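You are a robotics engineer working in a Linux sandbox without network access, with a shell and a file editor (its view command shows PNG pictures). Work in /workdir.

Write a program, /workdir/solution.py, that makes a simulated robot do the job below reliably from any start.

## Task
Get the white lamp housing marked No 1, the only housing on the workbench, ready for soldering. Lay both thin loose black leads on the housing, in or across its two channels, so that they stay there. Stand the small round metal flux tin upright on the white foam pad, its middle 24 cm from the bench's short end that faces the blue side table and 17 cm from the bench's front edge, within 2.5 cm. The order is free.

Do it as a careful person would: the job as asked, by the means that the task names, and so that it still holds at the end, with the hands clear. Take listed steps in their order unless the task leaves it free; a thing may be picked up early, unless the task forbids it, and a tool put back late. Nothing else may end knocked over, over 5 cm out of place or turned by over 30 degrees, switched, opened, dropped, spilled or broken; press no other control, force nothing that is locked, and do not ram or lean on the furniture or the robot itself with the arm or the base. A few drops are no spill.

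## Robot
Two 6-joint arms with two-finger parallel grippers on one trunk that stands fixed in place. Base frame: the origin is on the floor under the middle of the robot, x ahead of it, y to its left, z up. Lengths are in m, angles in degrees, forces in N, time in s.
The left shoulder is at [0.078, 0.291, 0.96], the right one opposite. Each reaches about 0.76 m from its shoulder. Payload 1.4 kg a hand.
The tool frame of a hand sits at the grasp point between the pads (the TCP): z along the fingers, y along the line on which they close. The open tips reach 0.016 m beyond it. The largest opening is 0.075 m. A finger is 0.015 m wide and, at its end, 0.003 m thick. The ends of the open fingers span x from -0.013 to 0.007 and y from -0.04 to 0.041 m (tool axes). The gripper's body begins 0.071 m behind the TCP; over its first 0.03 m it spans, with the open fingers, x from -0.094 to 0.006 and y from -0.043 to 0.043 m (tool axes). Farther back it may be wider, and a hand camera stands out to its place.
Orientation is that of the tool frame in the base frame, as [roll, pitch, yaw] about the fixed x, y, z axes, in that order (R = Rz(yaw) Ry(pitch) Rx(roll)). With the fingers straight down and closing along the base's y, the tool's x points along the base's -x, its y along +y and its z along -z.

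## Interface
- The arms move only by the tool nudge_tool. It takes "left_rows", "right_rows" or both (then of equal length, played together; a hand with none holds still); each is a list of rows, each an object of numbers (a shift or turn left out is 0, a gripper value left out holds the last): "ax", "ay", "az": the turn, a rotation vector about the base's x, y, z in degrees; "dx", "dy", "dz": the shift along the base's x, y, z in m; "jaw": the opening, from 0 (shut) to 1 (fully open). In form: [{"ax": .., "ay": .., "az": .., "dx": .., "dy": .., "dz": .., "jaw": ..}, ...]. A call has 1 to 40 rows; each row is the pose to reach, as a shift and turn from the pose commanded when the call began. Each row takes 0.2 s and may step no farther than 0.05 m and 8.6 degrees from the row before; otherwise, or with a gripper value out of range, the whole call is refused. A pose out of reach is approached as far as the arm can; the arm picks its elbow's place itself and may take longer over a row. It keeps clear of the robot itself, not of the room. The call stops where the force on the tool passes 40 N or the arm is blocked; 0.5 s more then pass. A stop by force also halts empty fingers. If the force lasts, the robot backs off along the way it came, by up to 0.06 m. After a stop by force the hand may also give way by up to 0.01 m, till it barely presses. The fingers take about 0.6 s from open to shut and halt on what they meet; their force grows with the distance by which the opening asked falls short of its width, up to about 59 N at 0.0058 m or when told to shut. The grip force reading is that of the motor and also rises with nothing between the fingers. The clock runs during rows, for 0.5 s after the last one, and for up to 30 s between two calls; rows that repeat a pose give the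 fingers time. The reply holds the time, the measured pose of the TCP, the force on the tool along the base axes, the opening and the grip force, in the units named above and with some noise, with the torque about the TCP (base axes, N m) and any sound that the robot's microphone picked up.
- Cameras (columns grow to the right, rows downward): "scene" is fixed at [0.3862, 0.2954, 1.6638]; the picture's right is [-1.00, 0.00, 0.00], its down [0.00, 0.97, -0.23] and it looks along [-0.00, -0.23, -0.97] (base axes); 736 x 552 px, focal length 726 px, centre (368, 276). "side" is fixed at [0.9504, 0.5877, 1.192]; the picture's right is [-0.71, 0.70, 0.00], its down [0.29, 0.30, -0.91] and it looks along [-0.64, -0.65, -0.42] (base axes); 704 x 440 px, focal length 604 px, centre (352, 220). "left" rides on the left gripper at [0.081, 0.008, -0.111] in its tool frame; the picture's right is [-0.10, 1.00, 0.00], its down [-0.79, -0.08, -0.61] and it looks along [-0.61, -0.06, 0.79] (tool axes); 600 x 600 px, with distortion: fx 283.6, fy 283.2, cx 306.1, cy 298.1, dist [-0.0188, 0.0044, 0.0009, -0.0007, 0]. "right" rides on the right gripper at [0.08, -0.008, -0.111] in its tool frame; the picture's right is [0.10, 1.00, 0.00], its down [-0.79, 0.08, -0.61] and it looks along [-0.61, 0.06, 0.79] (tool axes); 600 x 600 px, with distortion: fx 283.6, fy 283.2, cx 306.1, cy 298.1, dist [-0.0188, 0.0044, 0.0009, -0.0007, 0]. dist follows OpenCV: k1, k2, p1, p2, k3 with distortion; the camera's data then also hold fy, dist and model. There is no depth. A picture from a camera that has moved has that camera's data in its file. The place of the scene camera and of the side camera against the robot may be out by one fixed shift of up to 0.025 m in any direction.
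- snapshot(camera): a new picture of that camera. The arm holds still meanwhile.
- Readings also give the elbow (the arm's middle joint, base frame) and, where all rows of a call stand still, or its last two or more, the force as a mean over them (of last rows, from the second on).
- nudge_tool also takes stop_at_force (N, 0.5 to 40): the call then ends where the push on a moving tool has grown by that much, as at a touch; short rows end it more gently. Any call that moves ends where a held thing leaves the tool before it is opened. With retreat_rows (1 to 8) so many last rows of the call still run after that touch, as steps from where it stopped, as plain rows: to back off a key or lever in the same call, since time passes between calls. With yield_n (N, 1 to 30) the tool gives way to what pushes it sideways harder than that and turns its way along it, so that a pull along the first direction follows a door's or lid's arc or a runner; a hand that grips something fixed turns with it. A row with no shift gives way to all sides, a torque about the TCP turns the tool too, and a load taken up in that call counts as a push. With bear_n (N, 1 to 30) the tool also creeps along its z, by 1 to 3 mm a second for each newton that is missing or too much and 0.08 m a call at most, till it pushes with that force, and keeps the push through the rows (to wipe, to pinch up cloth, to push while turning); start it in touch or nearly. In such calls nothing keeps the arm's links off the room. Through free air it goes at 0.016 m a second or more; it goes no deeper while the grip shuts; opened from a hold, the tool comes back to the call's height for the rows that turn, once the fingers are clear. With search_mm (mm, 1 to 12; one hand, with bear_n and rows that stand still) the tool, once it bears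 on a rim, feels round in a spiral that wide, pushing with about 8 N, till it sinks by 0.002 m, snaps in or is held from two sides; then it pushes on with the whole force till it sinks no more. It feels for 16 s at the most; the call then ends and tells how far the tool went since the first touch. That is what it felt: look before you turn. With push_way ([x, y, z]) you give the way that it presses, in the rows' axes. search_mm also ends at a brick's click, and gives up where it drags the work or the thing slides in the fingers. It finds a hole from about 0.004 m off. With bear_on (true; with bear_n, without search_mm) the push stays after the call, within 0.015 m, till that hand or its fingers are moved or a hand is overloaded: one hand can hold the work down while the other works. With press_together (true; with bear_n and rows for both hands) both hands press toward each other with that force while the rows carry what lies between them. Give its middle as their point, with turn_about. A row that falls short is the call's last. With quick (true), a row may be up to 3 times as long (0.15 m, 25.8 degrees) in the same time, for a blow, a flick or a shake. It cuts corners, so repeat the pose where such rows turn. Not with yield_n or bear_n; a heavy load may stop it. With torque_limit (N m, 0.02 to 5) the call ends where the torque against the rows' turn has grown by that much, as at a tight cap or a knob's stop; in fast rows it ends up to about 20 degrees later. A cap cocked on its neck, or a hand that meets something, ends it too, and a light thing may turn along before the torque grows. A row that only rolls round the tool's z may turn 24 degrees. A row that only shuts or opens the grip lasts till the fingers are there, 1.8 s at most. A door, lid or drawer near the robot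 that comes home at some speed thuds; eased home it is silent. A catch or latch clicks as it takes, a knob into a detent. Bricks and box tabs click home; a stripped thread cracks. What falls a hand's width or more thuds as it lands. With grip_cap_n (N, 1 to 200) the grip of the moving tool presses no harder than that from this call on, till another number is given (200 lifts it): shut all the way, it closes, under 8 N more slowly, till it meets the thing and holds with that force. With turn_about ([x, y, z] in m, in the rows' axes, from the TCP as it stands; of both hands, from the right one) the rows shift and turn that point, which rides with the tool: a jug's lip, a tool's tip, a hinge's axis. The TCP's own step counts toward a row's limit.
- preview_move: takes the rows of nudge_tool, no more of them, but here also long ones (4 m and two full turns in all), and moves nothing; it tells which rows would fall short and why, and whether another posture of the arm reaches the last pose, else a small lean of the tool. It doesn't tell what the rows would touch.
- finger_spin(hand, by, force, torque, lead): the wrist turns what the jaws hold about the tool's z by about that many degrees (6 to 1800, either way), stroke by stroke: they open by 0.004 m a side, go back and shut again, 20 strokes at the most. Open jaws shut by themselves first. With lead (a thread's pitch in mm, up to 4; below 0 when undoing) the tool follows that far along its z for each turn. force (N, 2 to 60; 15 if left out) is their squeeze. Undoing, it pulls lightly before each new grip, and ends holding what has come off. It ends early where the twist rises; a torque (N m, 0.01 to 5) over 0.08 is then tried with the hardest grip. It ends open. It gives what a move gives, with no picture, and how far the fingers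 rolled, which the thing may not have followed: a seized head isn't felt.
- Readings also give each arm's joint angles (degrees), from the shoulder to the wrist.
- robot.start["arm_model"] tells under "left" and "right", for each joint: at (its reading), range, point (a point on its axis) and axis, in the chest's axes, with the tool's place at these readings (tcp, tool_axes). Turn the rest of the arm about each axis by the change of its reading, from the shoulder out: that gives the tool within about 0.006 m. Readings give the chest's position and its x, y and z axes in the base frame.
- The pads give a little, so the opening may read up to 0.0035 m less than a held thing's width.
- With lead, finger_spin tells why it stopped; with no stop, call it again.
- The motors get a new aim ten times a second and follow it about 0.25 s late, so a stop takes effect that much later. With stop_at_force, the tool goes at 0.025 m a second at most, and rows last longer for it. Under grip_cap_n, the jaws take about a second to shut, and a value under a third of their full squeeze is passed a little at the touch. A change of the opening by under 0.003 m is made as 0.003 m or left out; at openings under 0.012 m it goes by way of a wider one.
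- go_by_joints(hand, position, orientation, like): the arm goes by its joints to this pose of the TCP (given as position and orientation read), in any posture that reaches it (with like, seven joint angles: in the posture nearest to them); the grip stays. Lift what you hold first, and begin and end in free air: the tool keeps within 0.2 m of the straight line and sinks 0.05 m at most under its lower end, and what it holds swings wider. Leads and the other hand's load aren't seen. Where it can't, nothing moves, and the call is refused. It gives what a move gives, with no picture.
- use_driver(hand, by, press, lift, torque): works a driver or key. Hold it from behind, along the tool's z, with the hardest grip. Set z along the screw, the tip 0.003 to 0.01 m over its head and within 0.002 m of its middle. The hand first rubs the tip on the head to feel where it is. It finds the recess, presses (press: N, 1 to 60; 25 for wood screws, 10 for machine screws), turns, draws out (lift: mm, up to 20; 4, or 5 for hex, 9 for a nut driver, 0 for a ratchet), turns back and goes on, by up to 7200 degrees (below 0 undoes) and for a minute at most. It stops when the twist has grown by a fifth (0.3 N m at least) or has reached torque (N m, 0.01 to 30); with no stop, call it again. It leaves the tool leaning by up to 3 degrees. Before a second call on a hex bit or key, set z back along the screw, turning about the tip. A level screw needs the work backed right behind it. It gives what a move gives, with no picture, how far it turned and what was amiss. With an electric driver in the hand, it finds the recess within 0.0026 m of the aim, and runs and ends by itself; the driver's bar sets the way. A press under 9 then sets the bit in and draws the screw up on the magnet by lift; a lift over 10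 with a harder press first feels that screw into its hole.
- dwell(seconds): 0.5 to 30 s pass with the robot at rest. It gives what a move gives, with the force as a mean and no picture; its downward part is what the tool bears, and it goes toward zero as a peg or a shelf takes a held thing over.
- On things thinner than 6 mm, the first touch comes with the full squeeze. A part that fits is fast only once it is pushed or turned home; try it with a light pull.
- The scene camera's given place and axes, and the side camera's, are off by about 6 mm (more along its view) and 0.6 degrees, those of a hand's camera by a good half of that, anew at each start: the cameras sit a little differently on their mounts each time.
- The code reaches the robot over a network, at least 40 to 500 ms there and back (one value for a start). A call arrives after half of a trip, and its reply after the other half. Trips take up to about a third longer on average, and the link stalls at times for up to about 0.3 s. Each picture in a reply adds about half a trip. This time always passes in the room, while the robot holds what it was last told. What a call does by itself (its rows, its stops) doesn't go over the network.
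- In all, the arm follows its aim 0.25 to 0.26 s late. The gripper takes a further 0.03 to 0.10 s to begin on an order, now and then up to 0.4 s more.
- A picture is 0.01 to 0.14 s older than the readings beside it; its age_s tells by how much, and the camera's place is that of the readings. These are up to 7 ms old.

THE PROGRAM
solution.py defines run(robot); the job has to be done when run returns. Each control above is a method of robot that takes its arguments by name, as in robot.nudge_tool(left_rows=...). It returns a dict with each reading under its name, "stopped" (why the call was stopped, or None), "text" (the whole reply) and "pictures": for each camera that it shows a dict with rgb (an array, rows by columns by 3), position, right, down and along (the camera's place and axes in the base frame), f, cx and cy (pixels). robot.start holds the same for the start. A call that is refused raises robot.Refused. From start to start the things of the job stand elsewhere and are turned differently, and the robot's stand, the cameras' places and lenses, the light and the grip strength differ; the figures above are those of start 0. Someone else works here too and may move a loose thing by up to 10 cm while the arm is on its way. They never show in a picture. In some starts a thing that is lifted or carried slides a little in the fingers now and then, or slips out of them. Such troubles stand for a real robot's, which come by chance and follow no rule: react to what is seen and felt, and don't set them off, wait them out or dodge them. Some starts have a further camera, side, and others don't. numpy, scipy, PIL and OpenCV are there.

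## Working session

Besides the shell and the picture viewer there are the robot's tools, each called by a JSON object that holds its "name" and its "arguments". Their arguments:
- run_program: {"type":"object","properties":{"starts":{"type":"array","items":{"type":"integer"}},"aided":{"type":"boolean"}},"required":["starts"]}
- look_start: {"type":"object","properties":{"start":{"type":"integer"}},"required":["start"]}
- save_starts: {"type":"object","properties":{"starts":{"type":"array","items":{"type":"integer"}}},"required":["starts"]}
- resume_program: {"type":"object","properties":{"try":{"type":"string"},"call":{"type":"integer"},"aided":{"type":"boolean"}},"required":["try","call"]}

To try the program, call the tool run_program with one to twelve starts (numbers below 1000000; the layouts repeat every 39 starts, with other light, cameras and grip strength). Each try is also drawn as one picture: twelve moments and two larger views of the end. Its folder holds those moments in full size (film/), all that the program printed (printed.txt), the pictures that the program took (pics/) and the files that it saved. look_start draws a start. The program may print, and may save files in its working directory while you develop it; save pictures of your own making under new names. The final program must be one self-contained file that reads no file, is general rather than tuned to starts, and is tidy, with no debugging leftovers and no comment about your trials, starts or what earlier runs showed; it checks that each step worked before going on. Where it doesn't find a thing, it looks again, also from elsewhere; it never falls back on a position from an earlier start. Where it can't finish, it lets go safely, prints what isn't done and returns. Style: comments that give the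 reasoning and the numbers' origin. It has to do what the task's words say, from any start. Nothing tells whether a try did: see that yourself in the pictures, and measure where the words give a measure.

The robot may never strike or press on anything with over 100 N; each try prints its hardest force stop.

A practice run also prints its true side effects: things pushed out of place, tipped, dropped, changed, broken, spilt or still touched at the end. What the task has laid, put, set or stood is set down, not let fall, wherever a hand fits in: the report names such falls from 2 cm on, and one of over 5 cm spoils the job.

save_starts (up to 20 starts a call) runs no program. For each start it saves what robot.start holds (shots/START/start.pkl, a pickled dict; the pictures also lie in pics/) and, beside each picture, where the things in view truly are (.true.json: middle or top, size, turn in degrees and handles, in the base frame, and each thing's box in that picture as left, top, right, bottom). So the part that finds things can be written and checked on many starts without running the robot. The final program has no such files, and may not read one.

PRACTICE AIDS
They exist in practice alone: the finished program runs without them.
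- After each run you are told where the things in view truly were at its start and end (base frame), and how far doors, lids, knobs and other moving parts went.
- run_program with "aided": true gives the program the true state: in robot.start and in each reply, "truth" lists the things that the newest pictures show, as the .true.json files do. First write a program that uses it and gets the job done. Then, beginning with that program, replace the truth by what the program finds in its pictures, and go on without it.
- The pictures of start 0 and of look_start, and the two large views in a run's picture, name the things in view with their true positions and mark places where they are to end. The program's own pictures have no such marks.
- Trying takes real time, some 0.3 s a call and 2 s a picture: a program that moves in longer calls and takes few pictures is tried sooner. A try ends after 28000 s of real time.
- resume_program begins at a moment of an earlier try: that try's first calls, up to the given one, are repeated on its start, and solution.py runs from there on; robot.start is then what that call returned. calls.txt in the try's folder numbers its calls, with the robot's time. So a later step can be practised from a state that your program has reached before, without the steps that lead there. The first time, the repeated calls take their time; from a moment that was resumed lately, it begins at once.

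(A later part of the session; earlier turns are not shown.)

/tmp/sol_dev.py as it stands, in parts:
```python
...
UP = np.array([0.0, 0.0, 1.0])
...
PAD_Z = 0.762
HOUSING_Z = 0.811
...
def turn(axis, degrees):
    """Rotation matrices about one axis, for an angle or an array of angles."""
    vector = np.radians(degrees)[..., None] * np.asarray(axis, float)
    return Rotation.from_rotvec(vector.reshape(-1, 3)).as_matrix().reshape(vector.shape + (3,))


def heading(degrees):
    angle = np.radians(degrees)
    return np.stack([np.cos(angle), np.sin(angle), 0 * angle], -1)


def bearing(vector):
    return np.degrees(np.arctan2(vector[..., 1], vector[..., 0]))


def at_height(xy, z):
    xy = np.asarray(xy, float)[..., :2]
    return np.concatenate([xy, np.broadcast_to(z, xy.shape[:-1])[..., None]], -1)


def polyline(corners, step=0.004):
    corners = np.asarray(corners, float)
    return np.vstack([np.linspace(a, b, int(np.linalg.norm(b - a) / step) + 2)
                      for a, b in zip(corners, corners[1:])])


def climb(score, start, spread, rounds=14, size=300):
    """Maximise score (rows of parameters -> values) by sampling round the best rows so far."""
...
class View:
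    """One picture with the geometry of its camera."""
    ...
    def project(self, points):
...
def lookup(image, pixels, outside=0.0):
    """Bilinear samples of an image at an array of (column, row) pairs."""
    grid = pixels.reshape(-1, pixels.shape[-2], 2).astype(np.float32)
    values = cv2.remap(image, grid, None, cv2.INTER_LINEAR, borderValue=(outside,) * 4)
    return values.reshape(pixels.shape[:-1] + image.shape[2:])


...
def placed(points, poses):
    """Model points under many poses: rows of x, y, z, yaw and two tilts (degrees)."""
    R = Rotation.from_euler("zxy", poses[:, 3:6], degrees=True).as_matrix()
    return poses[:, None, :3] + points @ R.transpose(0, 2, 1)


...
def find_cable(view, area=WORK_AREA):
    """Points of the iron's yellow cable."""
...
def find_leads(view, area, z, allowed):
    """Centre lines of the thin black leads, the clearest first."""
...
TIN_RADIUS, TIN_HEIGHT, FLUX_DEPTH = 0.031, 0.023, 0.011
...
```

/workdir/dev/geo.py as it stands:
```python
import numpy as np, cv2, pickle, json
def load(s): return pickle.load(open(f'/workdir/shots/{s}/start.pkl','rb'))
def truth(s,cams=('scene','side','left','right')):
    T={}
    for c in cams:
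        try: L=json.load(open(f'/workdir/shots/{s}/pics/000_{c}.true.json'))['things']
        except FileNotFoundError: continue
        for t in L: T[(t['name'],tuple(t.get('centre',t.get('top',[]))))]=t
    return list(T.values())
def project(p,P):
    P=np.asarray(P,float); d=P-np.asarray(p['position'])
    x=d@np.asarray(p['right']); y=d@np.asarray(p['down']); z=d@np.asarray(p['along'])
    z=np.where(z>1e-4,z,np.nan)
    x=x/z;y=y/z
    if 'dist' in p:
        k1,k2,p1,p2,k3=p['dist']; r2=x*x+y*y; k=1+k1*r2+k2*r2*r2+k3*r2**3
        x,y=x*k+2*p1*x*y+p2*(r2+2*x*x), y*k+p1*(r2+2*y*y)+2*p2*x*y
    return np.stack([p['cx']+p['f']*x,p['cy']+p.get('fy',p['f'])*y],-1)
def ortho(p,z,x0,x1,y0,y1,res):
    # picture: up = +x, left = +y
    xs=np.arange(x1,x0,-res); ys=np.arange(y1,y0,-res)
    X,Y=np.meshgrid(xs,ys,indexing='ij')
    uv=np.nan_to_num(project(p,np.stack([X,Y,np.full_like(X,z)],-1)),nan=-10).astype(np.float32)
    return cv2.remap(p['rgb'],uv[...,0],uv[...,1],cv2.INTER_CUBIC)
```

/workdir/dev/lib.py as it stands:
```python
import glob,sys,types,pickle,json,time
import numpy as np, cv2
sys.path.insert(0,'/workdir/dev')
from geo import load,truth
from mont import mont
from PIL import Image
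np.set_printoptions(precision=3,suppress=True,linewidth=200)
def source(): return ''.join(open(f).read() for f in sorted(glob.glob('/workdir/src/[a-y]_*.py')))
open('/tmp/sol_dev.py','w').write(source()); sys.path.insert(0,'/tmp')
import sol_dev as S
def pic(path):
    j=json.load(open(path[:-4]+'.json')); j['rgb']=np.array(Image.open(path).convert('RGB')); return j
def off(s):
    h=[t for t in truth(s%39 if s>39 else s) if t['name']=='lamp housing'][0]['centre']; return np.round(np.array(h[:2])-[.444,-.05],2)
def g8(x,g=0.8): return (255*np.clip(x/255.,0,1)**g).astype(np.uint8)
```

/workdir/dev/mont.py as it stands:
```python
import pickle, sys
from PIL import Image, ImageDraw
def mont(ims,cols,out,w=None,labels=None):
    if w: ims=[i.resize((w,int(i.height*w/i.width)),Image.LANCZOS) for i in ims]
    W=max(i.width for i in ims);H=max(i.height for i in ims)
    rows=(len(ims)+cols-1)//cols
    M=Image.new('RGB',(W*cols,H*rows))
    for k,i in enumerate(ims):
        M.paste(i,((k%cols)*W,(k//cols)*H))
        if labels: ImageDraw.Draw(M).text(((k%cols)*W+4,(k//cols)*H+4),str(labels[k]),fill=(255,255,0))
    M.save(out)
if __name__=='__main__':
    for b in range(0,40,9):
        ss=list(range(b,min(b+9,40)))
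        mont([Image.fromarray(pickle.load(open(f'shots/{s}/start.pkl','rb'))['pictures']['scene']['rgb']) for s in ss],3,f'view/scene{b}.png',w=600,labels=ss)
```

```bash
cd /workdir; cat > src/e_arm.py <<'E'


TIP = np.array([0.006, 0.0, 0.016])
FULL_OPENING = 0.075
FINGER_Z = np.array([-0.06, -0.04, -0.016, 0.0, 0.014, 0.016])
FINGER_THICK = np.array([0.030, 0.0205, 0.0099, 0.0058, 0.0036, 0.003])
FINGER_BACK = np.array([-0.094, -0.07, -0.042, -0.024, -0.008, -0.007])
FINGER_RELIEF = np.array([0.009, 0.0066, 0.0033, 0.0015, 0.0006, 0.0005])
HAND_BOXES = [((-0.098, -0.045, -0.085), (0.006, 0.045, -0.058)), ((-0.098, -0.03, -0.19), (-0.014, 0.03, -0.085)),
              ((-0.014, -0.012, -0.116), (0.07, 0.012, -0.106)), ((0.067, -0.022, -0.126), (0.096, 0.022, -0.096))]
JOINT_LAG = np.array([0.22, 0.85, 0.5, 0.35, 0.25, 0.27])


class Setback(Exception):
    """A step didn't go as planned; the hand withdraws and the bench is surveyed afresh."""


def attitude(yaw, lean):
    """Fingers down, their ends swung by lean toward the heading yaw, closing level across it."""
    return turn(UP, yaw) @ turn([0, 1, 0], -np.asarray(lean, float)) @ np.diag([-1.0, 1.0, -1.0])


def rotvec(matrices):
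    return Rotation.from_matrix(matrices).as_rotvec()


def box(low, high, step):
    sides = [np.linspace(a, b, int((b - a) / step) + 2) for a, b in zip(low, high)]
    points = np.stack(np.meshgrid(*sides), -1).reshape(-1, 3)
    return points[((points == low) | (points == high)).any(1)]


def finger_points(opening):
    """Surface points of one finger in the tool frame; the other is its mirror image in y."""
    points = []
    for z in np.linspace(0.016, -0.06, 13):
        thick, back = np.interp(z, FINGER_Z, FINGER_THICK), np.interp(z, FINGER_Z, FINGER_BACK)
        points.append(polyline([(TIP[0], opening / 2, z), (TIP[0], opening / 2 + thick, z),
                                (back, opening / 2 + thick, z), (back, opening / 2, z)], 0.009))
    return np.unique(np.vstack(points), axis=0)


def hand_points(opening):
    """Surface points of the whole hand, from the fingertip."""
    finger = finger_points(opening)
    return np.vstack([finger, finger * [1, -1, 1]] + [box(*corners, 0.016) for corners in HAND_BOXES]) - TIP


class Chain:
    """Kinematics of one arm up to the fingertip, for many postures at a time."""

    def __init__(self, start, name):
        model, chest, axes = start["arm_model"][name], np.array(start["chest position"]), np.array(start["chest axes"])
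        self.used = np.diff(model["range"])[:, 0] > 0
        self.zero, self.range = np.array(model["at"])[self.used], np.array(model["range"])[self.used]
        self.points = chest + np.array(model["point"])[self.used] @ axes
        self.axes = np.array(model["axis"])[self.used] @ axes
        self.axes /= np.linalg.norm(self.axes, axis=1, keepdims=True)
        self.R = Rotation.from_matrix((np.array(model["tool_axes"]) @ axes).T).as_matrix()
        self.tip = chest + np.array(model["tcp"]) @ axes + self.R @ TIP

    def forward(self, q, joints=False):
        R, shift, points, axes = np.tile(np.eye(3), (len(q), 1, 1)), np.zeros((len(q), 3)), [], []
        for point, axis, angle in zip(self.points, self.axes, (q - self.zero).T):
            points.append(R @ point + shift)
            axes.append(R @ axis)
            R = R @ turn(axis, angle)
            shift = points[-1] - R @ point
        pose = R @ self.tip + shift, R @ self.R
        return pose + (np.stack(points, 1), np.stack(axes, 1)) if joints else pose

    def solve(self, tips, Rs, seed=None, spare=3.0):
        """Joint angles for the poses, kept spare degrees inside their ranges, and which poses they reach."""
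        tips, Rs = np.reshape(tips, (-1, 3)), np.reshape(Rs, (-1, 3, 3))
        q = np.zeros((len(tips), 6)) + (self.zero * [0, 1, 1, 1, 1, 0] if seed is None else seed)
        limits = self.range + spare * np.array([[1, -1], [1, -1], [1, -3], [1, -1], [1, -1], [1, -1]])
        for _ in range(25):
            tip, R, points, axes = self.forward(q, True)
            error = np.hstack([tips - tip, 0.2 * rotvec(Rs @ R.transpose(0, 2, 1))])
            if np.abs(error).max() < 2e-5:
                break
            J = np.concatenate([np.cross(axes, tip[:, None] - points), 0.2 * axes], 2)
            step = np.degrees(J @ np.linalg.solve(J.transpose(0, 2, 1) @ J + 1e-4 * np.eye(6), error[..., None]))[..., 0]
            q = np.clip(q + step * np.minimum(1, 25 / (np.abs(step).max(1, keepdims=True) + 1e-9)), *limits.T)
        return q, np.linalg.norm(error, axis=1) < 0.001

    def line(self, q, tip, R=None, pace=0.02):
        """Postures that take the fingertip from the posture q straight to a pose."""
        (tip0,), (R0,) = self.forward(q[None])
        swing = np.zeros(3) if R is None else rotvec(R @ R0.T)
        count = int(max(np.linalg.norm(tip - tip0) / pace, np.linalg.norm(swing) / 0.1)) + 1
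        share = np.linspace(0, 1, count + 1)[1:, None]
        return self.solve(tip0 + share * (tip - tip0), Rotation.from_rotvec(share * swing).as_matrix() @ R0, q)[0]

    def sweep(self, q, goal, pace):
        """Postures evenly between two others; unlike a straight line, they keep within the joints' ranges."""
        tips, Rs = self.forward(np.linspace(q, goal, 9))
        length = np.linalg.norm(np.diff(tips, axis=0), axis=1).sum()
        swing = np.linalg.norm(rotvec(Rs[1:] @ Rs[:-1].transpose(0, 2, 1)), axis=1).sum()
        return np.linspace(q, goal, int(max(length / pace, swing / 0.11)) + 2)[1:]


class Hand:
    def __init__(self, robot, name):
        self.robot, self.name, self.chain = robot, name, Chain(robot.start, name)
        self.mount = np.zeros(3)
        self.load = None
        self.note(robot.start)
        self.aim = self.q
        side = np.sign(self.chain.points[0, 1])
        self.rest = self.chain.solve(self.chain.points[0] + [0.16, 0.24 * side, 0.08], attitude(52.0 * side, 0.0))[0][0]

    def note(self, reply):
        self.R = Rotation.from_euler("xyz", reply[self.name + "_orientation"], degrees=True).as_matrix()
        self.tip = reply[self.name + "_position"] + self.R @ TIP
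        self.opening = reply[self.name + "_opening"]
        self.q = self.chain.solve(self.tip, self.R, np.array(reply[self.name + "_joint angles"])[self.chain.used], 0)[0][0]

    def send(self, aims, jaw=None):
        """Play joint aims as rows."""
        aims = np.vstack([self.chain.sweep(a, b, 0.045) for a, b in zip(np.vstack([self.aim, aims]), aims)])
        for first in range(0, len(aims), 40):
            part = aims[first:first + 40]
            tips, Rs = self.chain.forward(np.vstack([self.aim, part]))
            tcp = tips - Rs @ TIP
            moves = np.hstack([tcp[1:] - tcp[0], np.degrees(rotvec(Rs[1:] @ Rs[0].T))])
            rows = [dict(zip(("dx", "dy", "dz", "ax", "ay", "az"), move)) for move in moves.tolist()]
            if jaw is not None:
                rows = [dict(row, jaw=jaw / FULL_OPENING) for row in rows]
            reply = self.robot.nudge_tool(**{self.name + "_rows": rows})
            self.note(reply)
            self.aim = self.q if reply["stopped"] else part[-1]
            if self.load is not None and self.opening < 0.0006:
                self.load = None
                raise Setback("the thing slipped from the fingers")
            if reply["stopped"]:
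                raise Setback(reply["stopped"])

    def follow(self, path, jaw=None):
        """Move through free air along postures."""
        aims, lead = [], self.aim - self.q
        for step, q in zip(np.diff(np.vstack([self.q, path]), axis=0), path):
            lead = np.where(np.abs(step) > 0.04, JOINT_LAG * np.sign(step), lead)
            aims.append(q + lead)
        self.send(np.array(aims), jaw)
        self.aim = self.aim + 0.5 * (np.abs(step) > 0.3) * (self.q - path[-1])

    def move(self, tip, R=None, jaw=None, pace=0.02):
        self.follow(self.chain.line(self.q, tip, R, pace), jaw)

    def grip(self, opening):
        self.robot_rows = None
        reply = self.robot.nudge_tool(**{self.name + "_rows": [{"jaw": opening / FULL_OPENING}]})
        self.note(reply)

    def touch_down(self, floor):
        """Sink in short steps till the hand stays behind its aim; False if it reaches floor without that."""
        q, tip, R = self.q, self.tip, self.R
        while self.tip[2] > floor:
            tip = tip - 0.005 * UP
            goal = self.chain.solve(tip, R, q)[0][0]
            self.send((goal + JOINT_LAG * np.sign(goal - q))[None])
            q = goal
            if self.tip[2] - tip[2] > 0.007:
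                return True
        return False

    def ease(self):
        """Take the push off what the hand touches."""
        self.send(self.q[None])

    def view(self, picture=None):
        picture = picture or self.robot.snapshot(camera=self.name)["pictures"][self.name]
        view = View(picture, -self.R @ self.mount)
        finger = finger_points(self.opening)
        for points in (finger, finger * [1, -1, 1], box(*HAND_BOXES[0], 0.02) * [1, 1.3, 1], box(*HAND_BOXES[1], 0.02)):
            outline = cv2.convexHull(np.int32(view.project(self.tip + (points - TIP) @ self.R.T)))
            cv2.fillConvexPoly(view.hidden, outline, 1.0)
        return view

    def calibrate(self, shots):
        """Find how far the camera sits from its stated place, by the outline of the open fingers."""
        z, half, edge, inward = np.linspace(0.014, -0.035, 12), FULL_OPENING / 2, [], []
        for side in (-1, 1):
            edge += [np.c_[0 * z + TIP[0], side * (half + np.interp(z, FINGER_Z, FINGER_THICK)), z],
                     np.c_[np.interp(z, FINGER_Z, FINGER_BACK), side * (half + np.interp(z, FINGER_Z, FINGER_RELIEF)), z],
                     [(TIP[0], side * (half + 0.0017), 0.0167)] * 3]
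            inward += [[(0, -side, 0)] * len(z), [(0, side, 0)] * len(z), [(-0.7, 0, -0.7)] * 3]
        edge, inward = np.vstack(edge) - TIP, 0.0007 * np.vstack(inward)
        shots = [(view, np.log(cv2.GaussianBlur(view.rgb, (0, 0), 1.0) + 10), tip, R) for view, tip, R in shots]

        def score(shifts):
            total = 0
            for view, colour, tip, R in shots:
                a, b = (lookup(colour, view.project(tip + (edge + way * inward + shifts[:, None]) @ R.T)) for way in (1, -1))
                total = total + np.tanh(2 * np.abs(a - b).mean(-1)).mean(1)
            return total

        self.mount = climb(score, np.zeros(3), [0.0035] * 3)[0]
E
cat > src/f_plan.py <<'E'


class Obstacles:
    """What stands on the bench, as balls."""

    def __init__(self, parts):
        self.tree = cKDTree(np.vstack([points for _, points in parts]))
        self.radii = np.concatenate([np.full(len(points), radius) for radius, points in parts] + [[0.0]])

    def gap(self, points, tips, Rs):
        """For each pose, how near the points that ride with the hand come to anything (up to 3 cm)."""
        world = tips[:, None] + points @ Rs.transpose(0, 2, 1)
        distance, nearest = self.tree.query(world, distance_upper_bound=0.05)
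        away = np.linalg.norm(points, axis=1) > 0.08
        return np.minimum((distance - self.radii[nearest]).min(1), world[:, away, 2].min(1) - PAD_Z - 0.008).clip(max=0.03)


def options(*ranges):
    return np.array(list(itertools.product(*ranges)), float).T


def pose_cost(hand, tips, Rs, points, obstacles, cost):
    """Add to cost what tight room is worth; poses out of reach, also from 4 cm higher, cost infinitely much."""
    q, able = hand.chain.solve(tips, Rs, spare=6)
    cost = np.where(able, cost, np.inf)
    if able.any():
        gap = obstacles.gap(points, tips[able], Rs[able])
        above = hand.chain.solve(tips[able] + 0.04 * UP, Rs[able], q[able])[1]
        cost[able] += np.where(above & (gap > 0.002), 8 * (1 - gap / 0.016).clip(0) ** 2, np.inf)
    return cost


def lead_grasps(hand, line, obstacles):
    """Ways to pinch a lead, the best first: cost, tip, attitude, opening, the lead as it then lies in the hand."""
    shift, sense, skew, lean = options(range(-18, 19, 6), (0, 180), range(-60, 61, 15), range(10, 46, 7))
    index = np.int32(len(line) // 2 + shift).clip(4, len(line) - 5)
    tips = at_height(line[index], PAD_Z)
    Rs = attitude(bearing(line[index + 4] - line[index - 4]) + sense + skew, lean)
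    openings = 0.026 + 0.0003 * np.abs(skew)
    cost = (shift / 12) ** 2 + (skew / 25) ** 2 + ((lean - 17) / 20) ** 2
    for opening in np.unique(openings):
        some = openings == opening
        cost[some] = pose_cost(hand, tips[some], Rs[some], hand_points(opening), obstacles, cost[some])
    return [(cost[k], tips[k], Rs[k], openings[k], (at_height(line, PAD_Z + 0.003) - tips[k]) @ turn(UP, skew[k]).T @ Rs[k])
            for k in np.argsort(cost)[:12] if np.isfinite(cost[k])]


def lead_place(hand, R, load, housing, laid, obstacles):
    """The best way to lay the held lead across both channels: cost, tip and attitude."""
    slot, sense, slant = options(np.arange(-0.04, 0.041, 0.01), (0, 180), range(-40, 41, 10))
    flat = load @ R.T
    turns = turn(UP, housing[3] + 90 + sense + slant - bearing(flat[-1] - flat[0]))
    lines = flat @ turns.transpose(0, 2, 1)
    tips = at_height(housing[:2] + slot[:, None] * heading(housing[3])[:2] - lines.mean(1)[:, :2], HOUSING_Z)
    cost = (slant / 20) ** 2 + ((np.abs(slot) - 0.02) / 0.015) ** 2
    if laid:
        apart = cKDTree(np.vstack(laid)).query((tips[:, None] + lines)[..., :2])[0].min(1)
        cost += 10 * (1 - apart / 0.022).clip(0) ** 2
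    else:
        cost += 0.3 * (slot * (heading(housing[3]) @ (hand.chain.points[0] - housing[:3])) > 0)
    cost = pose_cost(hand, tips + 0.018 * UP, turns @ R, hand_points(0.016), obstacles, cost)
    best = cost.argmin()
    return cost[best], tips[best], turns[best] @ R


PINCH_DEPTH, PINCH_OPENING = 0.010, 0.021


def tin_points(rim):
    ring = (TIN_RADIUS + 0.001) * heading(np.arange(0, 360, 12.0))
    return rim + np.vstack([ring, ring - TIN_HEIGHT * UP, 0.5 * ring - TIN_HEIGHT * UP])


def wall_point(rim, R, side):
    """Where the fingertips pinch the wall: on the line of closing, down by the flux."""
    return rim + side * (TIN_RADIUS - 0.002) * R[..., 1] - PINCH_DEPTH * UP


def tin_grasps(hand, rim, obstacles):
    """Ways to pinch the tin's wall, the best first: cost, side and attitude."""
    side, yaw, lean = options((1, -1), range(-180, 180, 6), range(10, 50, 3))
    Rs = attitude(yaw, lean)
    tips = wall_point(rim, Rs, side[:, None])
    cost = pose_cost(hand, tips, Rs, hand_points(PINCH_OPENING), obstacles, ((lean - 20) / 25) ** 2)
    return [(cost[k], side[k], Rs[k]) for k in np.argsort(cost) if np.isfinite(cost[k])]


def tin_place(hand, R, side, goal, obstacles):
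    """The free spot nearest to the goal at which this grip can stand the tin: cost, spot and attitude."""
    steps = np.arange(-0.12, 0.121, 0.02)
    spots = at_height(goal + options(steps, steps).T, PAD_Z + TIN_HEIGHT)
    room = obstacles.tree.query(at_height(spots, PAD_Z + 0.01))[0] - TIN_RADIUS
    index, swing = options(np.flatnonzero((room > 0.025) | (np.linalg.norm(spots[:, :2] - goal, axis=1) < 0.001)), range(-90, 91, 15))
    spots, Rs = spots[np.int32(index)], turn(UP, swing) @ R
    miss = np.linalg.norm(spots[:, :2] - goal, axis=1)
    cost = pose_cost(hand, wall_point(spots, Rs, side), Rs, hand_points(PINCH_OPENING), obstacles,
                     (swing / 90) ** 2 + 5 * (miss > 0.001) + 30 * miss)
    best = cost.argmin()
    return cost[best], spots[best], Rs[best]
E
cat > /tmp/a.py <<'E'
import sys; sys.path.insert(0,'dev')
from lib import *
C=pickle.load(open('dev/shifts.pkl','rb'))
class Rb: pass
def parts(h,st,cable):
    P=[(r,S.placed(S.polyline(c),st[None])[0]) for r,c in S.STAND_RODS]
    P.append((0,S.placed(S.box(np.r_[-S.PLATE,S.BENCH_Z],np.r_[S.PLATE,S.PLATE_Z],0.006),st[None])[0]))
    P.append((0,S.placed(S.box(np.r_[-S.FLANGE,-0.05],np.r_[S.FLANGE,0],0.006),h[None])[0]))
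    P.append((0.001,S.at_height(cable,0.768))); return P
def yl(R): return int(round(S.bearing(-R[:,0]+R[:,2]))),int(round(np.degrees(np.arccos(-R[2,2]))))
for s in C:
    d=load(s); rb=Rb(); rb.start=d; H=[S.Hand(rb,n) for n in ('left','right')]
    o=off(s); v=S.View(d['pictures']['scene'],C[s]); h=np.r_[o+[.444,-.05],.811,92,0,0]; st=np.r_[o+[.599,-.072],0,32,0,0]
    L=S.find_leads(v,S.WORK_AREA,0.766,lambda xy:(xy[...,0]>0.41+o[0])&(xy[...,1]>0.0+o[1])&(xy[...,1]<0.4+o[1]))[:2]
    P=parts(h,st,S.find_cable(v)); out=[]; t=time.time()
    for i,l in enumerate(L):
        ob=S.Obstacles(P+[(0.003,S.at_height(m,0.766)) for m in L if m is not l])
        for hd in H:
            G=S.lead_grasps(hd,l,ob)[:1]
            if not G: out.append(hd.name[0]+' -'); continue
            c,tip,R,op,ld=G[0]; pc,pt,pR=S.lead_place(hd,R,ld,h,[],ob)
            out.append(f'{hd.name[0]} {c:.1f}+{pc:.1f} {yl(R)} sk{(op-.026)/.0003:.0f} s{np.linalg.norm(tip[:2]-l[len(l)//2])*1000:.0f}')
    ob=S.Obstacles(P); rim=np.r_[o+[.582,-.109],.795]; G=S.tin_grasps(H[1],rim,ob)
    if G:
        c,side,R=G[0]; pc,sp,pR=S.tin_place(H[1],R,side,o+[.564,.166],ob); out.append(f'TIN {c:.1f} {side:.0f} {yl(R)} -> {pc:.1f} {(sp[:2]-o-[.564,.166]).round(2)} {yl(pR)}')
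    print(s,' | '.join(out),round(time.time()-t,1))
E
python3 /tmp/a.py
```

```text
0 l 0.0+0.3 (21, 17) sk0 s0 | r 2.1+0.0 (21, 38) sk0 s24 | l 0.0+0.2 (-5, 17) sk0 s0 | r - | TIN 0.6 -1 (-42, 34) -> 7.1 [-0.04 -0.04] (18, 34) 3.5
1 l 0.0+0.3 (15, 17) sk0 s0 | r 1.1+0.0 (15, 38) sk0 s0 | l 1.1+0.0 (-8, 24) sk0 s24 | r - | TIN 0.6 -1 (-42, 34) -> 7.1 [-0.04 -0.04] (18, 34) 2.3
2 l 1.7+0.3 (26, 38) sk15 s12 | r 3.5+0.0 (10, 38) sk30 s24 | l 0.0+inf (6, 17) sk0 s0 | r 4.5+0.0 (21, 45) sk15 s0 | TIN 0.6 -1 (-42, 34) -> 7.3 [-0.06 -0.02] (18, 34) 1.7
3 l 0.0+0.3 (-16, 17) sk0 s0 | r 1.1+0.0 (-16, 38) sk0 s0 | l 0.0+0.3 (-31, 17) sk0 s0 | r 6.6+0.0 (7, 45) sk30 s24 | TIN 0.6 -1 (-42, 34) -> 7.1 [-0.04 -0.04] (18, 34) 2.5
4 l 0.0+0.3 (10, 17) sk0 s0 | r 1.8+0.0 (-4, 38) sk15 s12 | l 0.0+0.3 (87, 17) sk0 s0 | r 3.5+0.0 (49, 38) sk30 s25 | TIN 0.6 -1 (-42, 34) -> 7.1 [-0.04 -0.04] (18, 34) 2.3
5 l 0.0+0.0 (-3, 17) sk0 s0 | r 0.8+0.0 (12, 31) sk15 s0 | l 0.0+0.0 (6, 17) sk0 s0 | r - | TIN 0.4 1 (138, 13) -> 9.3 [-0.12 -0.08] (138, 13) 2.4
6 l 0.0+0.3 (8, 17) sk0 s0 | r 0.7+0.0 (7, 31) sk0 s12 | l 0.0+0.3 (-103, 17) sk0 s0 | r - | TIN 0.6 -1 (-42, 34) -> 7.1 [-0.04 -0.04] (18, 34) 2.7
7 l 0.0+0.0 (12, 17) sk0 s0 | r 2.8+0.0 (0, 38) sk15 s24 | l 1.1+0.0 (18, 24) sk0 s24 | r - | TIN 0.4 1 (138, 13) -> 9.3 [-0.12 -0.08] (138, 13) 3.3
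8 l 0.0+3.1 (6, 17) sk0 s0 | r 3.5+0.0 (27, 38) sk30 s24 | l 0.0+2.1 (-15, 17) sk0 s0 | r 1.4+0.0 (-10, 38) sk0 s12 | TIN 1.1 1 (66, 43) -> 7.3 [-0.06 -0.04] (36, 43) 3.2
9 l 0.0+0.3 (6, 17) sk0 s0 | r - | l 0.1+0.0 (14, 24) sk0 s0 | r 9.0+0.0 (30, 45) sk15 s24 | TIN 1.1 1 (66, 43) -> 8.1 [-0.08 -0.06] (36, 43) 1.7
10 l 0.0+inf (-117, 17) sk0 s0 | r 0.8+0.0 (48, 31) sk15 s0 | l 0.5+3.0 (-62, 24) sk15 s0 | r - | TIN 0.6 -1 (-42, 34) -> 7.3 [-0.06 -0.02] (18, 34) 2.9
11 l 0.0+0.3 (0, 17) sk0 s0 | r 0.7+0.0 (0, 31) sk0 s12 | l 0.0+0.3 (-106, 17) sk0 s0 | r 4.5+0.0 (59, 45) sk15 s0 | TIN 0.6 -1 (-42, 34) -> 7.1 [-0.04 -0.04] (18, 34) 2.5
12 l 0.6+0.0 (19, 24) sk0 s12 | r 2.0+0.0 (4, 38) sk15 s12 | l 0.0+0.0 (-76, 17) sk0 s0 | r 11.7+0.0 (63, 45) sk30 s36 | TIN 0.4 1 (138, 13) -> 9.3 [-0.12 -0.08] (138, 13) 2.8
14 l 0.0+3.1 (-17, 17) sk0 s0 | r - | l 0.1+0.3 (8, 24) sk0 s0 | r 6.6+0.0 (37, 45) sk30 s24 | TIN 1.1 1 (66, 43) -> 7.3 [-0.06 -0.04] (36, 43) 2.7
15 l 0.0+0.3 (-85, 17) sk0 s0 | r 10.9+0.0 (37, 45) sk60 s24 | l 1.7+0.0 (34, 38) sk15 s12 | r - | TIN 1.1 1 (66, 43) -> 8.1 [-0.08 -0.06] (36, 43) 1.9
16 l 0.0+2.1 (-30, 17) sk0 s0 | r 2.8+0.0 (1, 38) sk30 s12 | l 0.0+2.1 (16, 17) sk0 s0 | r 2.1+0.0 (25, 38) sk0 s24 | TIN 1.1 1 (66, 43) -> 7.3 [-0.06 -0.04] (36, 43) 2.7
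17 l 1.2+0.0 (-63, 31) sk15 s12 | r - | l 0.0+0.3 (-58, 17) sk0 s0 | r 9.9+0.0 (2, 45) sk60 s0 | TIN 0.6 -1 (-42, 34) -> 7.1 [-0.04 -0.04] (18, 34) 2.0
18 l 0.0+0.3 (-7, 17) sk0 s0 | r 1.5+0.0 (8, 38) sk15 s0 | l 0.0+0.3 (-57, 17) sk0 s0 | r - | TIN 0.6 -1 (-42, 34) -> 7.1 [-0.04 -0.04] (18, 34) 3.6
19 l 0.0+0.0 (4, 17) sk0 s0 | r 1.7+0.0 (14, 38) sk15 s12 | l 0.0+0.0 (-49, 17) sk0 s0 | r 10.2+0.0 (69, 45) sk60 s12 | TIN 0.4 1 (138, 13) -> 9.3 [-0.12 -0.08] (138, 13) 4.1
20 l 0.0+0.0 (18, 17) sk0 s0 | r - | l 0.0+0.0 (-17, 17) sk0 s0 | r - | TIN 0.6 -1 (-42, 34) -> 8.4 [-0.08 -0.06] (18, 34) 2.9
21 l 1.1+0.0 (-6, 24) sk0 s24 | r 4.3+0.0 (14, 38) sk15 s36 | TIN 0.6 -1 (-42, 34) -> 7.1 [-0.04 -0.04] (18, 34) 1.9
22 l 0.1+0.3 (15, 24) sk0 s0 | r 3.4+0.0 (17, 38) sk0 s36 | l 0.0+2.1 (-50, 17) sk0 s0 | r - | TIN 1.1 1 (66, 43) -> 7.3 [-0.06 -0.04] (36, 43) 2.9
23 l 0.0+inf (-21, 17) sk0 s0 | r 0.5+0.0 (-21, 31) sk0 s0 | l 2.5+0.0 (38, 38) sk15 s24 | r - | TIN 0.6 -1 (-42, 34) -> 7.3 [-0.06 -0.02] (18, 34) 2.2
24 l 1.1+0.0 (-34, 31) sk15 s12 | r - | l 0.0+0.3 (-4, 17) sk0 s0 | r 2.1+0.0 (-1, 38) sk0 s24 | TIN 1.1 1 (66, 43) -> 8.1 [-0.08 -0.06] (36, 43) 2.8
25 l 0.6+0.0 (-2, 17) sk0 s12 | r 3.7+0.0 (15, 38) sk15 s36 | l 0.0+0.0 (-32, 17) sk0 s0 | r 9.9+0.0 (28, 45) sk60 s0 | TIN 0.4 1 (138, 13) -> 9.3 [-0.12 -0.08] (138, 13) 3.9
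26 l 1.7+0.0 (-86, 38) sk15 s12 | r 11.7+0.0 (53, 45) sk30 s36 | l 0.0+0.3 (-37, 17) sk0 s0 | r - | TIN 0.6 -1 (-42, 34) -> 7.1 [-0.04 -0.04] (18, 34) 2.5
27 l 0.0+0.3 (18, 17) sk0 s0 | r 1.5+0.0 (3, 38) sk15 s0 | l 0.0+0.3 (1, 17) sk0 s0 | r 3.5+0.0 (34, 38) sk30 s24 | TIN 0.6 -1 (-42, 34) -> 7.1 [-0.04 -0.04] (18, 34) 3.0
28 l 3.0+0.0 (27, 31) sk15 s24 | r - | l 0.0+0.3 (-53, 17) sk0 s0 | r 4.3+0.0 (-8, 38) sk45 s0 | TIN 0.6 -1 (-42, 34) -> 7.1 [-0.04 -0.04] (18, 34) 2.6
29 l 0.0+0.0 (-17, 17) sk0 s0 | r 2.8+0.0 (-2, 38) sk15 s24 | l 0.0+0.0 (17, 17) sk0 s0 | r 2.8+0.0 (27, 38) sk15 s12 | TIN 0.6 -1 (-42, 34) -> 8.4 [-0.08 -0.06] (18, 34) 2.5
30 l 0.2+0.0 (-3, 17) sk0 s12 | r 2.1+0.0 (-1, 38) sk0 s24 | l 0.0+0.3 (-37, 17) sk0 s0 | r 7.4+0.0 (8, 45) sk45 s0 | TIN 0.6 -1 (-42, 34) -> 7.1 [-0.04 -0.04] (18, 34) 3.1
31 l 0.0+0.0 (-16, 17) sk0 s0 | r 2.5+0.0 (2, 38) sk15 s24 | l 0.0+0.0 (-101, 17) sk0 s0 | r - | TIN 0.6 -1 (-42, 34) -> 8.4 [-0.08 -0.06] (18, 34) 3.0
32 l 0.0+0.3 (15, 17) sk0 s0 | r - | l 0.0+0.3 (-27, 17) sk0 s0 | r 0.8+0.0 (-12, 31) sk15 s0 | TIN 0.6 -1 (-42, 34) -> 7.1 [-0.04 -0.04] (18, 34) 3.3
33 l 0.0+2.1 (46, 17) sk0 s0 | r - | l 0.0+2.1 (13, 17) sk0 s0 | r 1.1+0.0 (13, 38) sk0 s0 | TIN 1.1 1 (66, 43) -> 7.3 [-0.06 -0.04] (36, 43) 2.6
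34 l 0.1+0.3 (8, 24) sk0 s0 | r - | l 0.0+2.3 (-23, 17) sk0 s0 | r 2.5+0.0 (7, 38) sk30 s0 | TIN 1.1 1 (66, 43) -> 7.3 [-0.06 -0.04] (36, 43) 2.5
35 l 0.1+3.1 (-46, 24) sk0 s0 | r - | l 0.5+0.3 (-30, 31) sk0 s0 | r 7.7+0.0 (16, 45) sk45 s12 | TIN 0.6 -1 (-42, 34) -> 7.3 [-0.06 -0.02] (18, 34) 2.4
36 l 0.1+2.3 (-38, 24) sk0 s0 | r 4.3+0.0 (7, 38) sk45 s0 | l 0.0+inf (1, 17) sk0 s0 | r 6.6+0.0 (40, 45) sk30 s24 | TIN 0.6 -1 (-42, 34) -> 7.3 [-0.06 -0.02] (18, 34) 2.7
37 l 0.0+0.3 (3, 17) sk0 s0 | r 0.7+0.0 (8, 31) sk0 s12 | l 0.0+0.3 (6, 17) sk0 s0 | r 1.7+0.0 (21, 38) sk15 s0 | TIN 0.6 -1 (-42, 34) -> 7.1 [-0.04 -0.04] (18, 34) 3.4
38 l 1.7+0.0 (34, 38) sk15 s12 | r - | l 0.0+inf (-30, 17) sk0 s0 | r 1.1+0.0 (-14, 31) sk15 s12 | TIN 0.6 -1 (-42, 34) -> 7.3 [-0.06 -0.02] (18, 34) 2.6
39 l 0.0+0.3 (20, 17) sk0 s0 | r 2.1+0.0 (22, 38) sk0 s24 | l 0.0+0.2 (-4, 17) sk0 s0 | r - | TIN 0.6 -1 (-42, 34) -> 7.1 [-0.04 -0.04] (18, 34) 3.4
```

```bash
cd /workdir; cat > /tmp/b.py <<'E'
import sys; sys.path.insert(0,'dev')
from lib import *
C=pickle.load(open('dev/shifts.pkl','rb'))
class Rb: pass
s=3; d=load(s); rb=Rb(); rb.start=d; H=[S.Hand(rb,n) for n in ('left','right')]
v=S.View(d['pictures']['scene'],C[s]); h=np.r_[.444,-.05,.811,92,0,0]; st=np.r_[.6008,-.070,0,33,0,0]
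P={f'rod{i}':(r,S.placed(S.polyline(c),st[None])[0]) for i,(r,c) in enumerate(S.STAND_RODS)}
P['hous']=(0,S.placed(S.box(np.r_[-S.FLANGE,-0.05],np.r_[S.FLANGE,0],0.006),h[None])[0])
P['cabl']=(0.003,S.polyline([(0.59,-0.21,0.77),(0.563,-0.16,0.776),(0.545,-0.125,0.778),(0.537,-0.105,0.778),(0.539,-0.08,0.778),(0.548,-0.05,0.778),(0.57,-0.005,0.775),(0.6,0.055,0.768)]))
P['lead']=(0.004,np.vstack([S.polyline([(.37,y,.816),(.52,y,.816)]) for y in (-.07,-.03)]))
T={k:S.cKDTree(p) for k,(r,p) in P.items()}
G=S.hand_points(0.021); rim=np.array([.582,-.109,.795]); rad=np.linalg.norm(G,axis=1)
nm=dict(rod0='ba',rod1='c1',rod2='c2',rod3='ho',rod4='ir',rod5='ic',hous='HO',cabl='ca',lead='le')
for side in (1,-1):
    print('side',side,'lean 10..49')
    for yaw in range(-70,170,10):
        row=[];anyok=False
        for lean in range(10,50,5):
            R=S.attitude(float(yaw),float(lean)); tip=S.wall_point(rim,R,side); W=tip+G@R.T
            g={k:(t.query(W)[0]-P[k][0]-0.05*rad).min() for k,t in T.items()}; k=min(g,key=g.get)
            ok=[H[1].chain.solve(tip+o,R,spare=5)[1][0] for o in ([-.05,.05,0],[0,0,0],[.05,.05,0])]
            anyok|=ok[0] and g[k]>0
            row.append(f'{g[k]*1000:3.0f}{nm[k]}'+''.join('+' if o else ' ' for o in ok))
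        if anyok: print(f'{yaw:4d}',' '.join(row))
E
python3 /tmp/b.py
```

```text
side 1 lean 10..49
  30  -4ho     -5ba+    -5ba++   -5ba++   -4ba++   -3ba+++  -0ba+++   2le+++
  40  -5ba+    -5ba++   -5ba++   -3ba++   -1ba+++   2ba+++   6ba+++  10le+++
  50  -4ba+    -5ba++   -4ba++   -3ba++    1ba+++   4ba+++   8ba+++   9ca+++
  60  -5ba+    -5ba++   -5ba++   -3ba++    2ba++    6ca+++   6ca+++   6ca+++
  70  -4ba+    -5ba++   -4ba++    0ba++    4ca++    4ca+++   4ca+++   4ca+++
 140   4ir+     4ca      3ir     -0ir     -9ir    -16ir    -12ir    -15ir   
side -1 lean 10..49
 -70 -17ir++  -18ir++  -10ir++   -2ir+     4ca+     4ca     -5HO     -5HO   
 -60 -18ir++  -16ir++  -11ir++   -3ir++    4ca++    4ca++   -5HO++   -6HO++ 
 -50 -17ir++  -17ir++  -12ir++   -5ir++    3ir++   -1le++   -6le++   -6HO++ 
 -40 -17ir+   -16ir++  -16ir++   -7ir++    2ir++   -1le++   -5le++   -7HO+++
```

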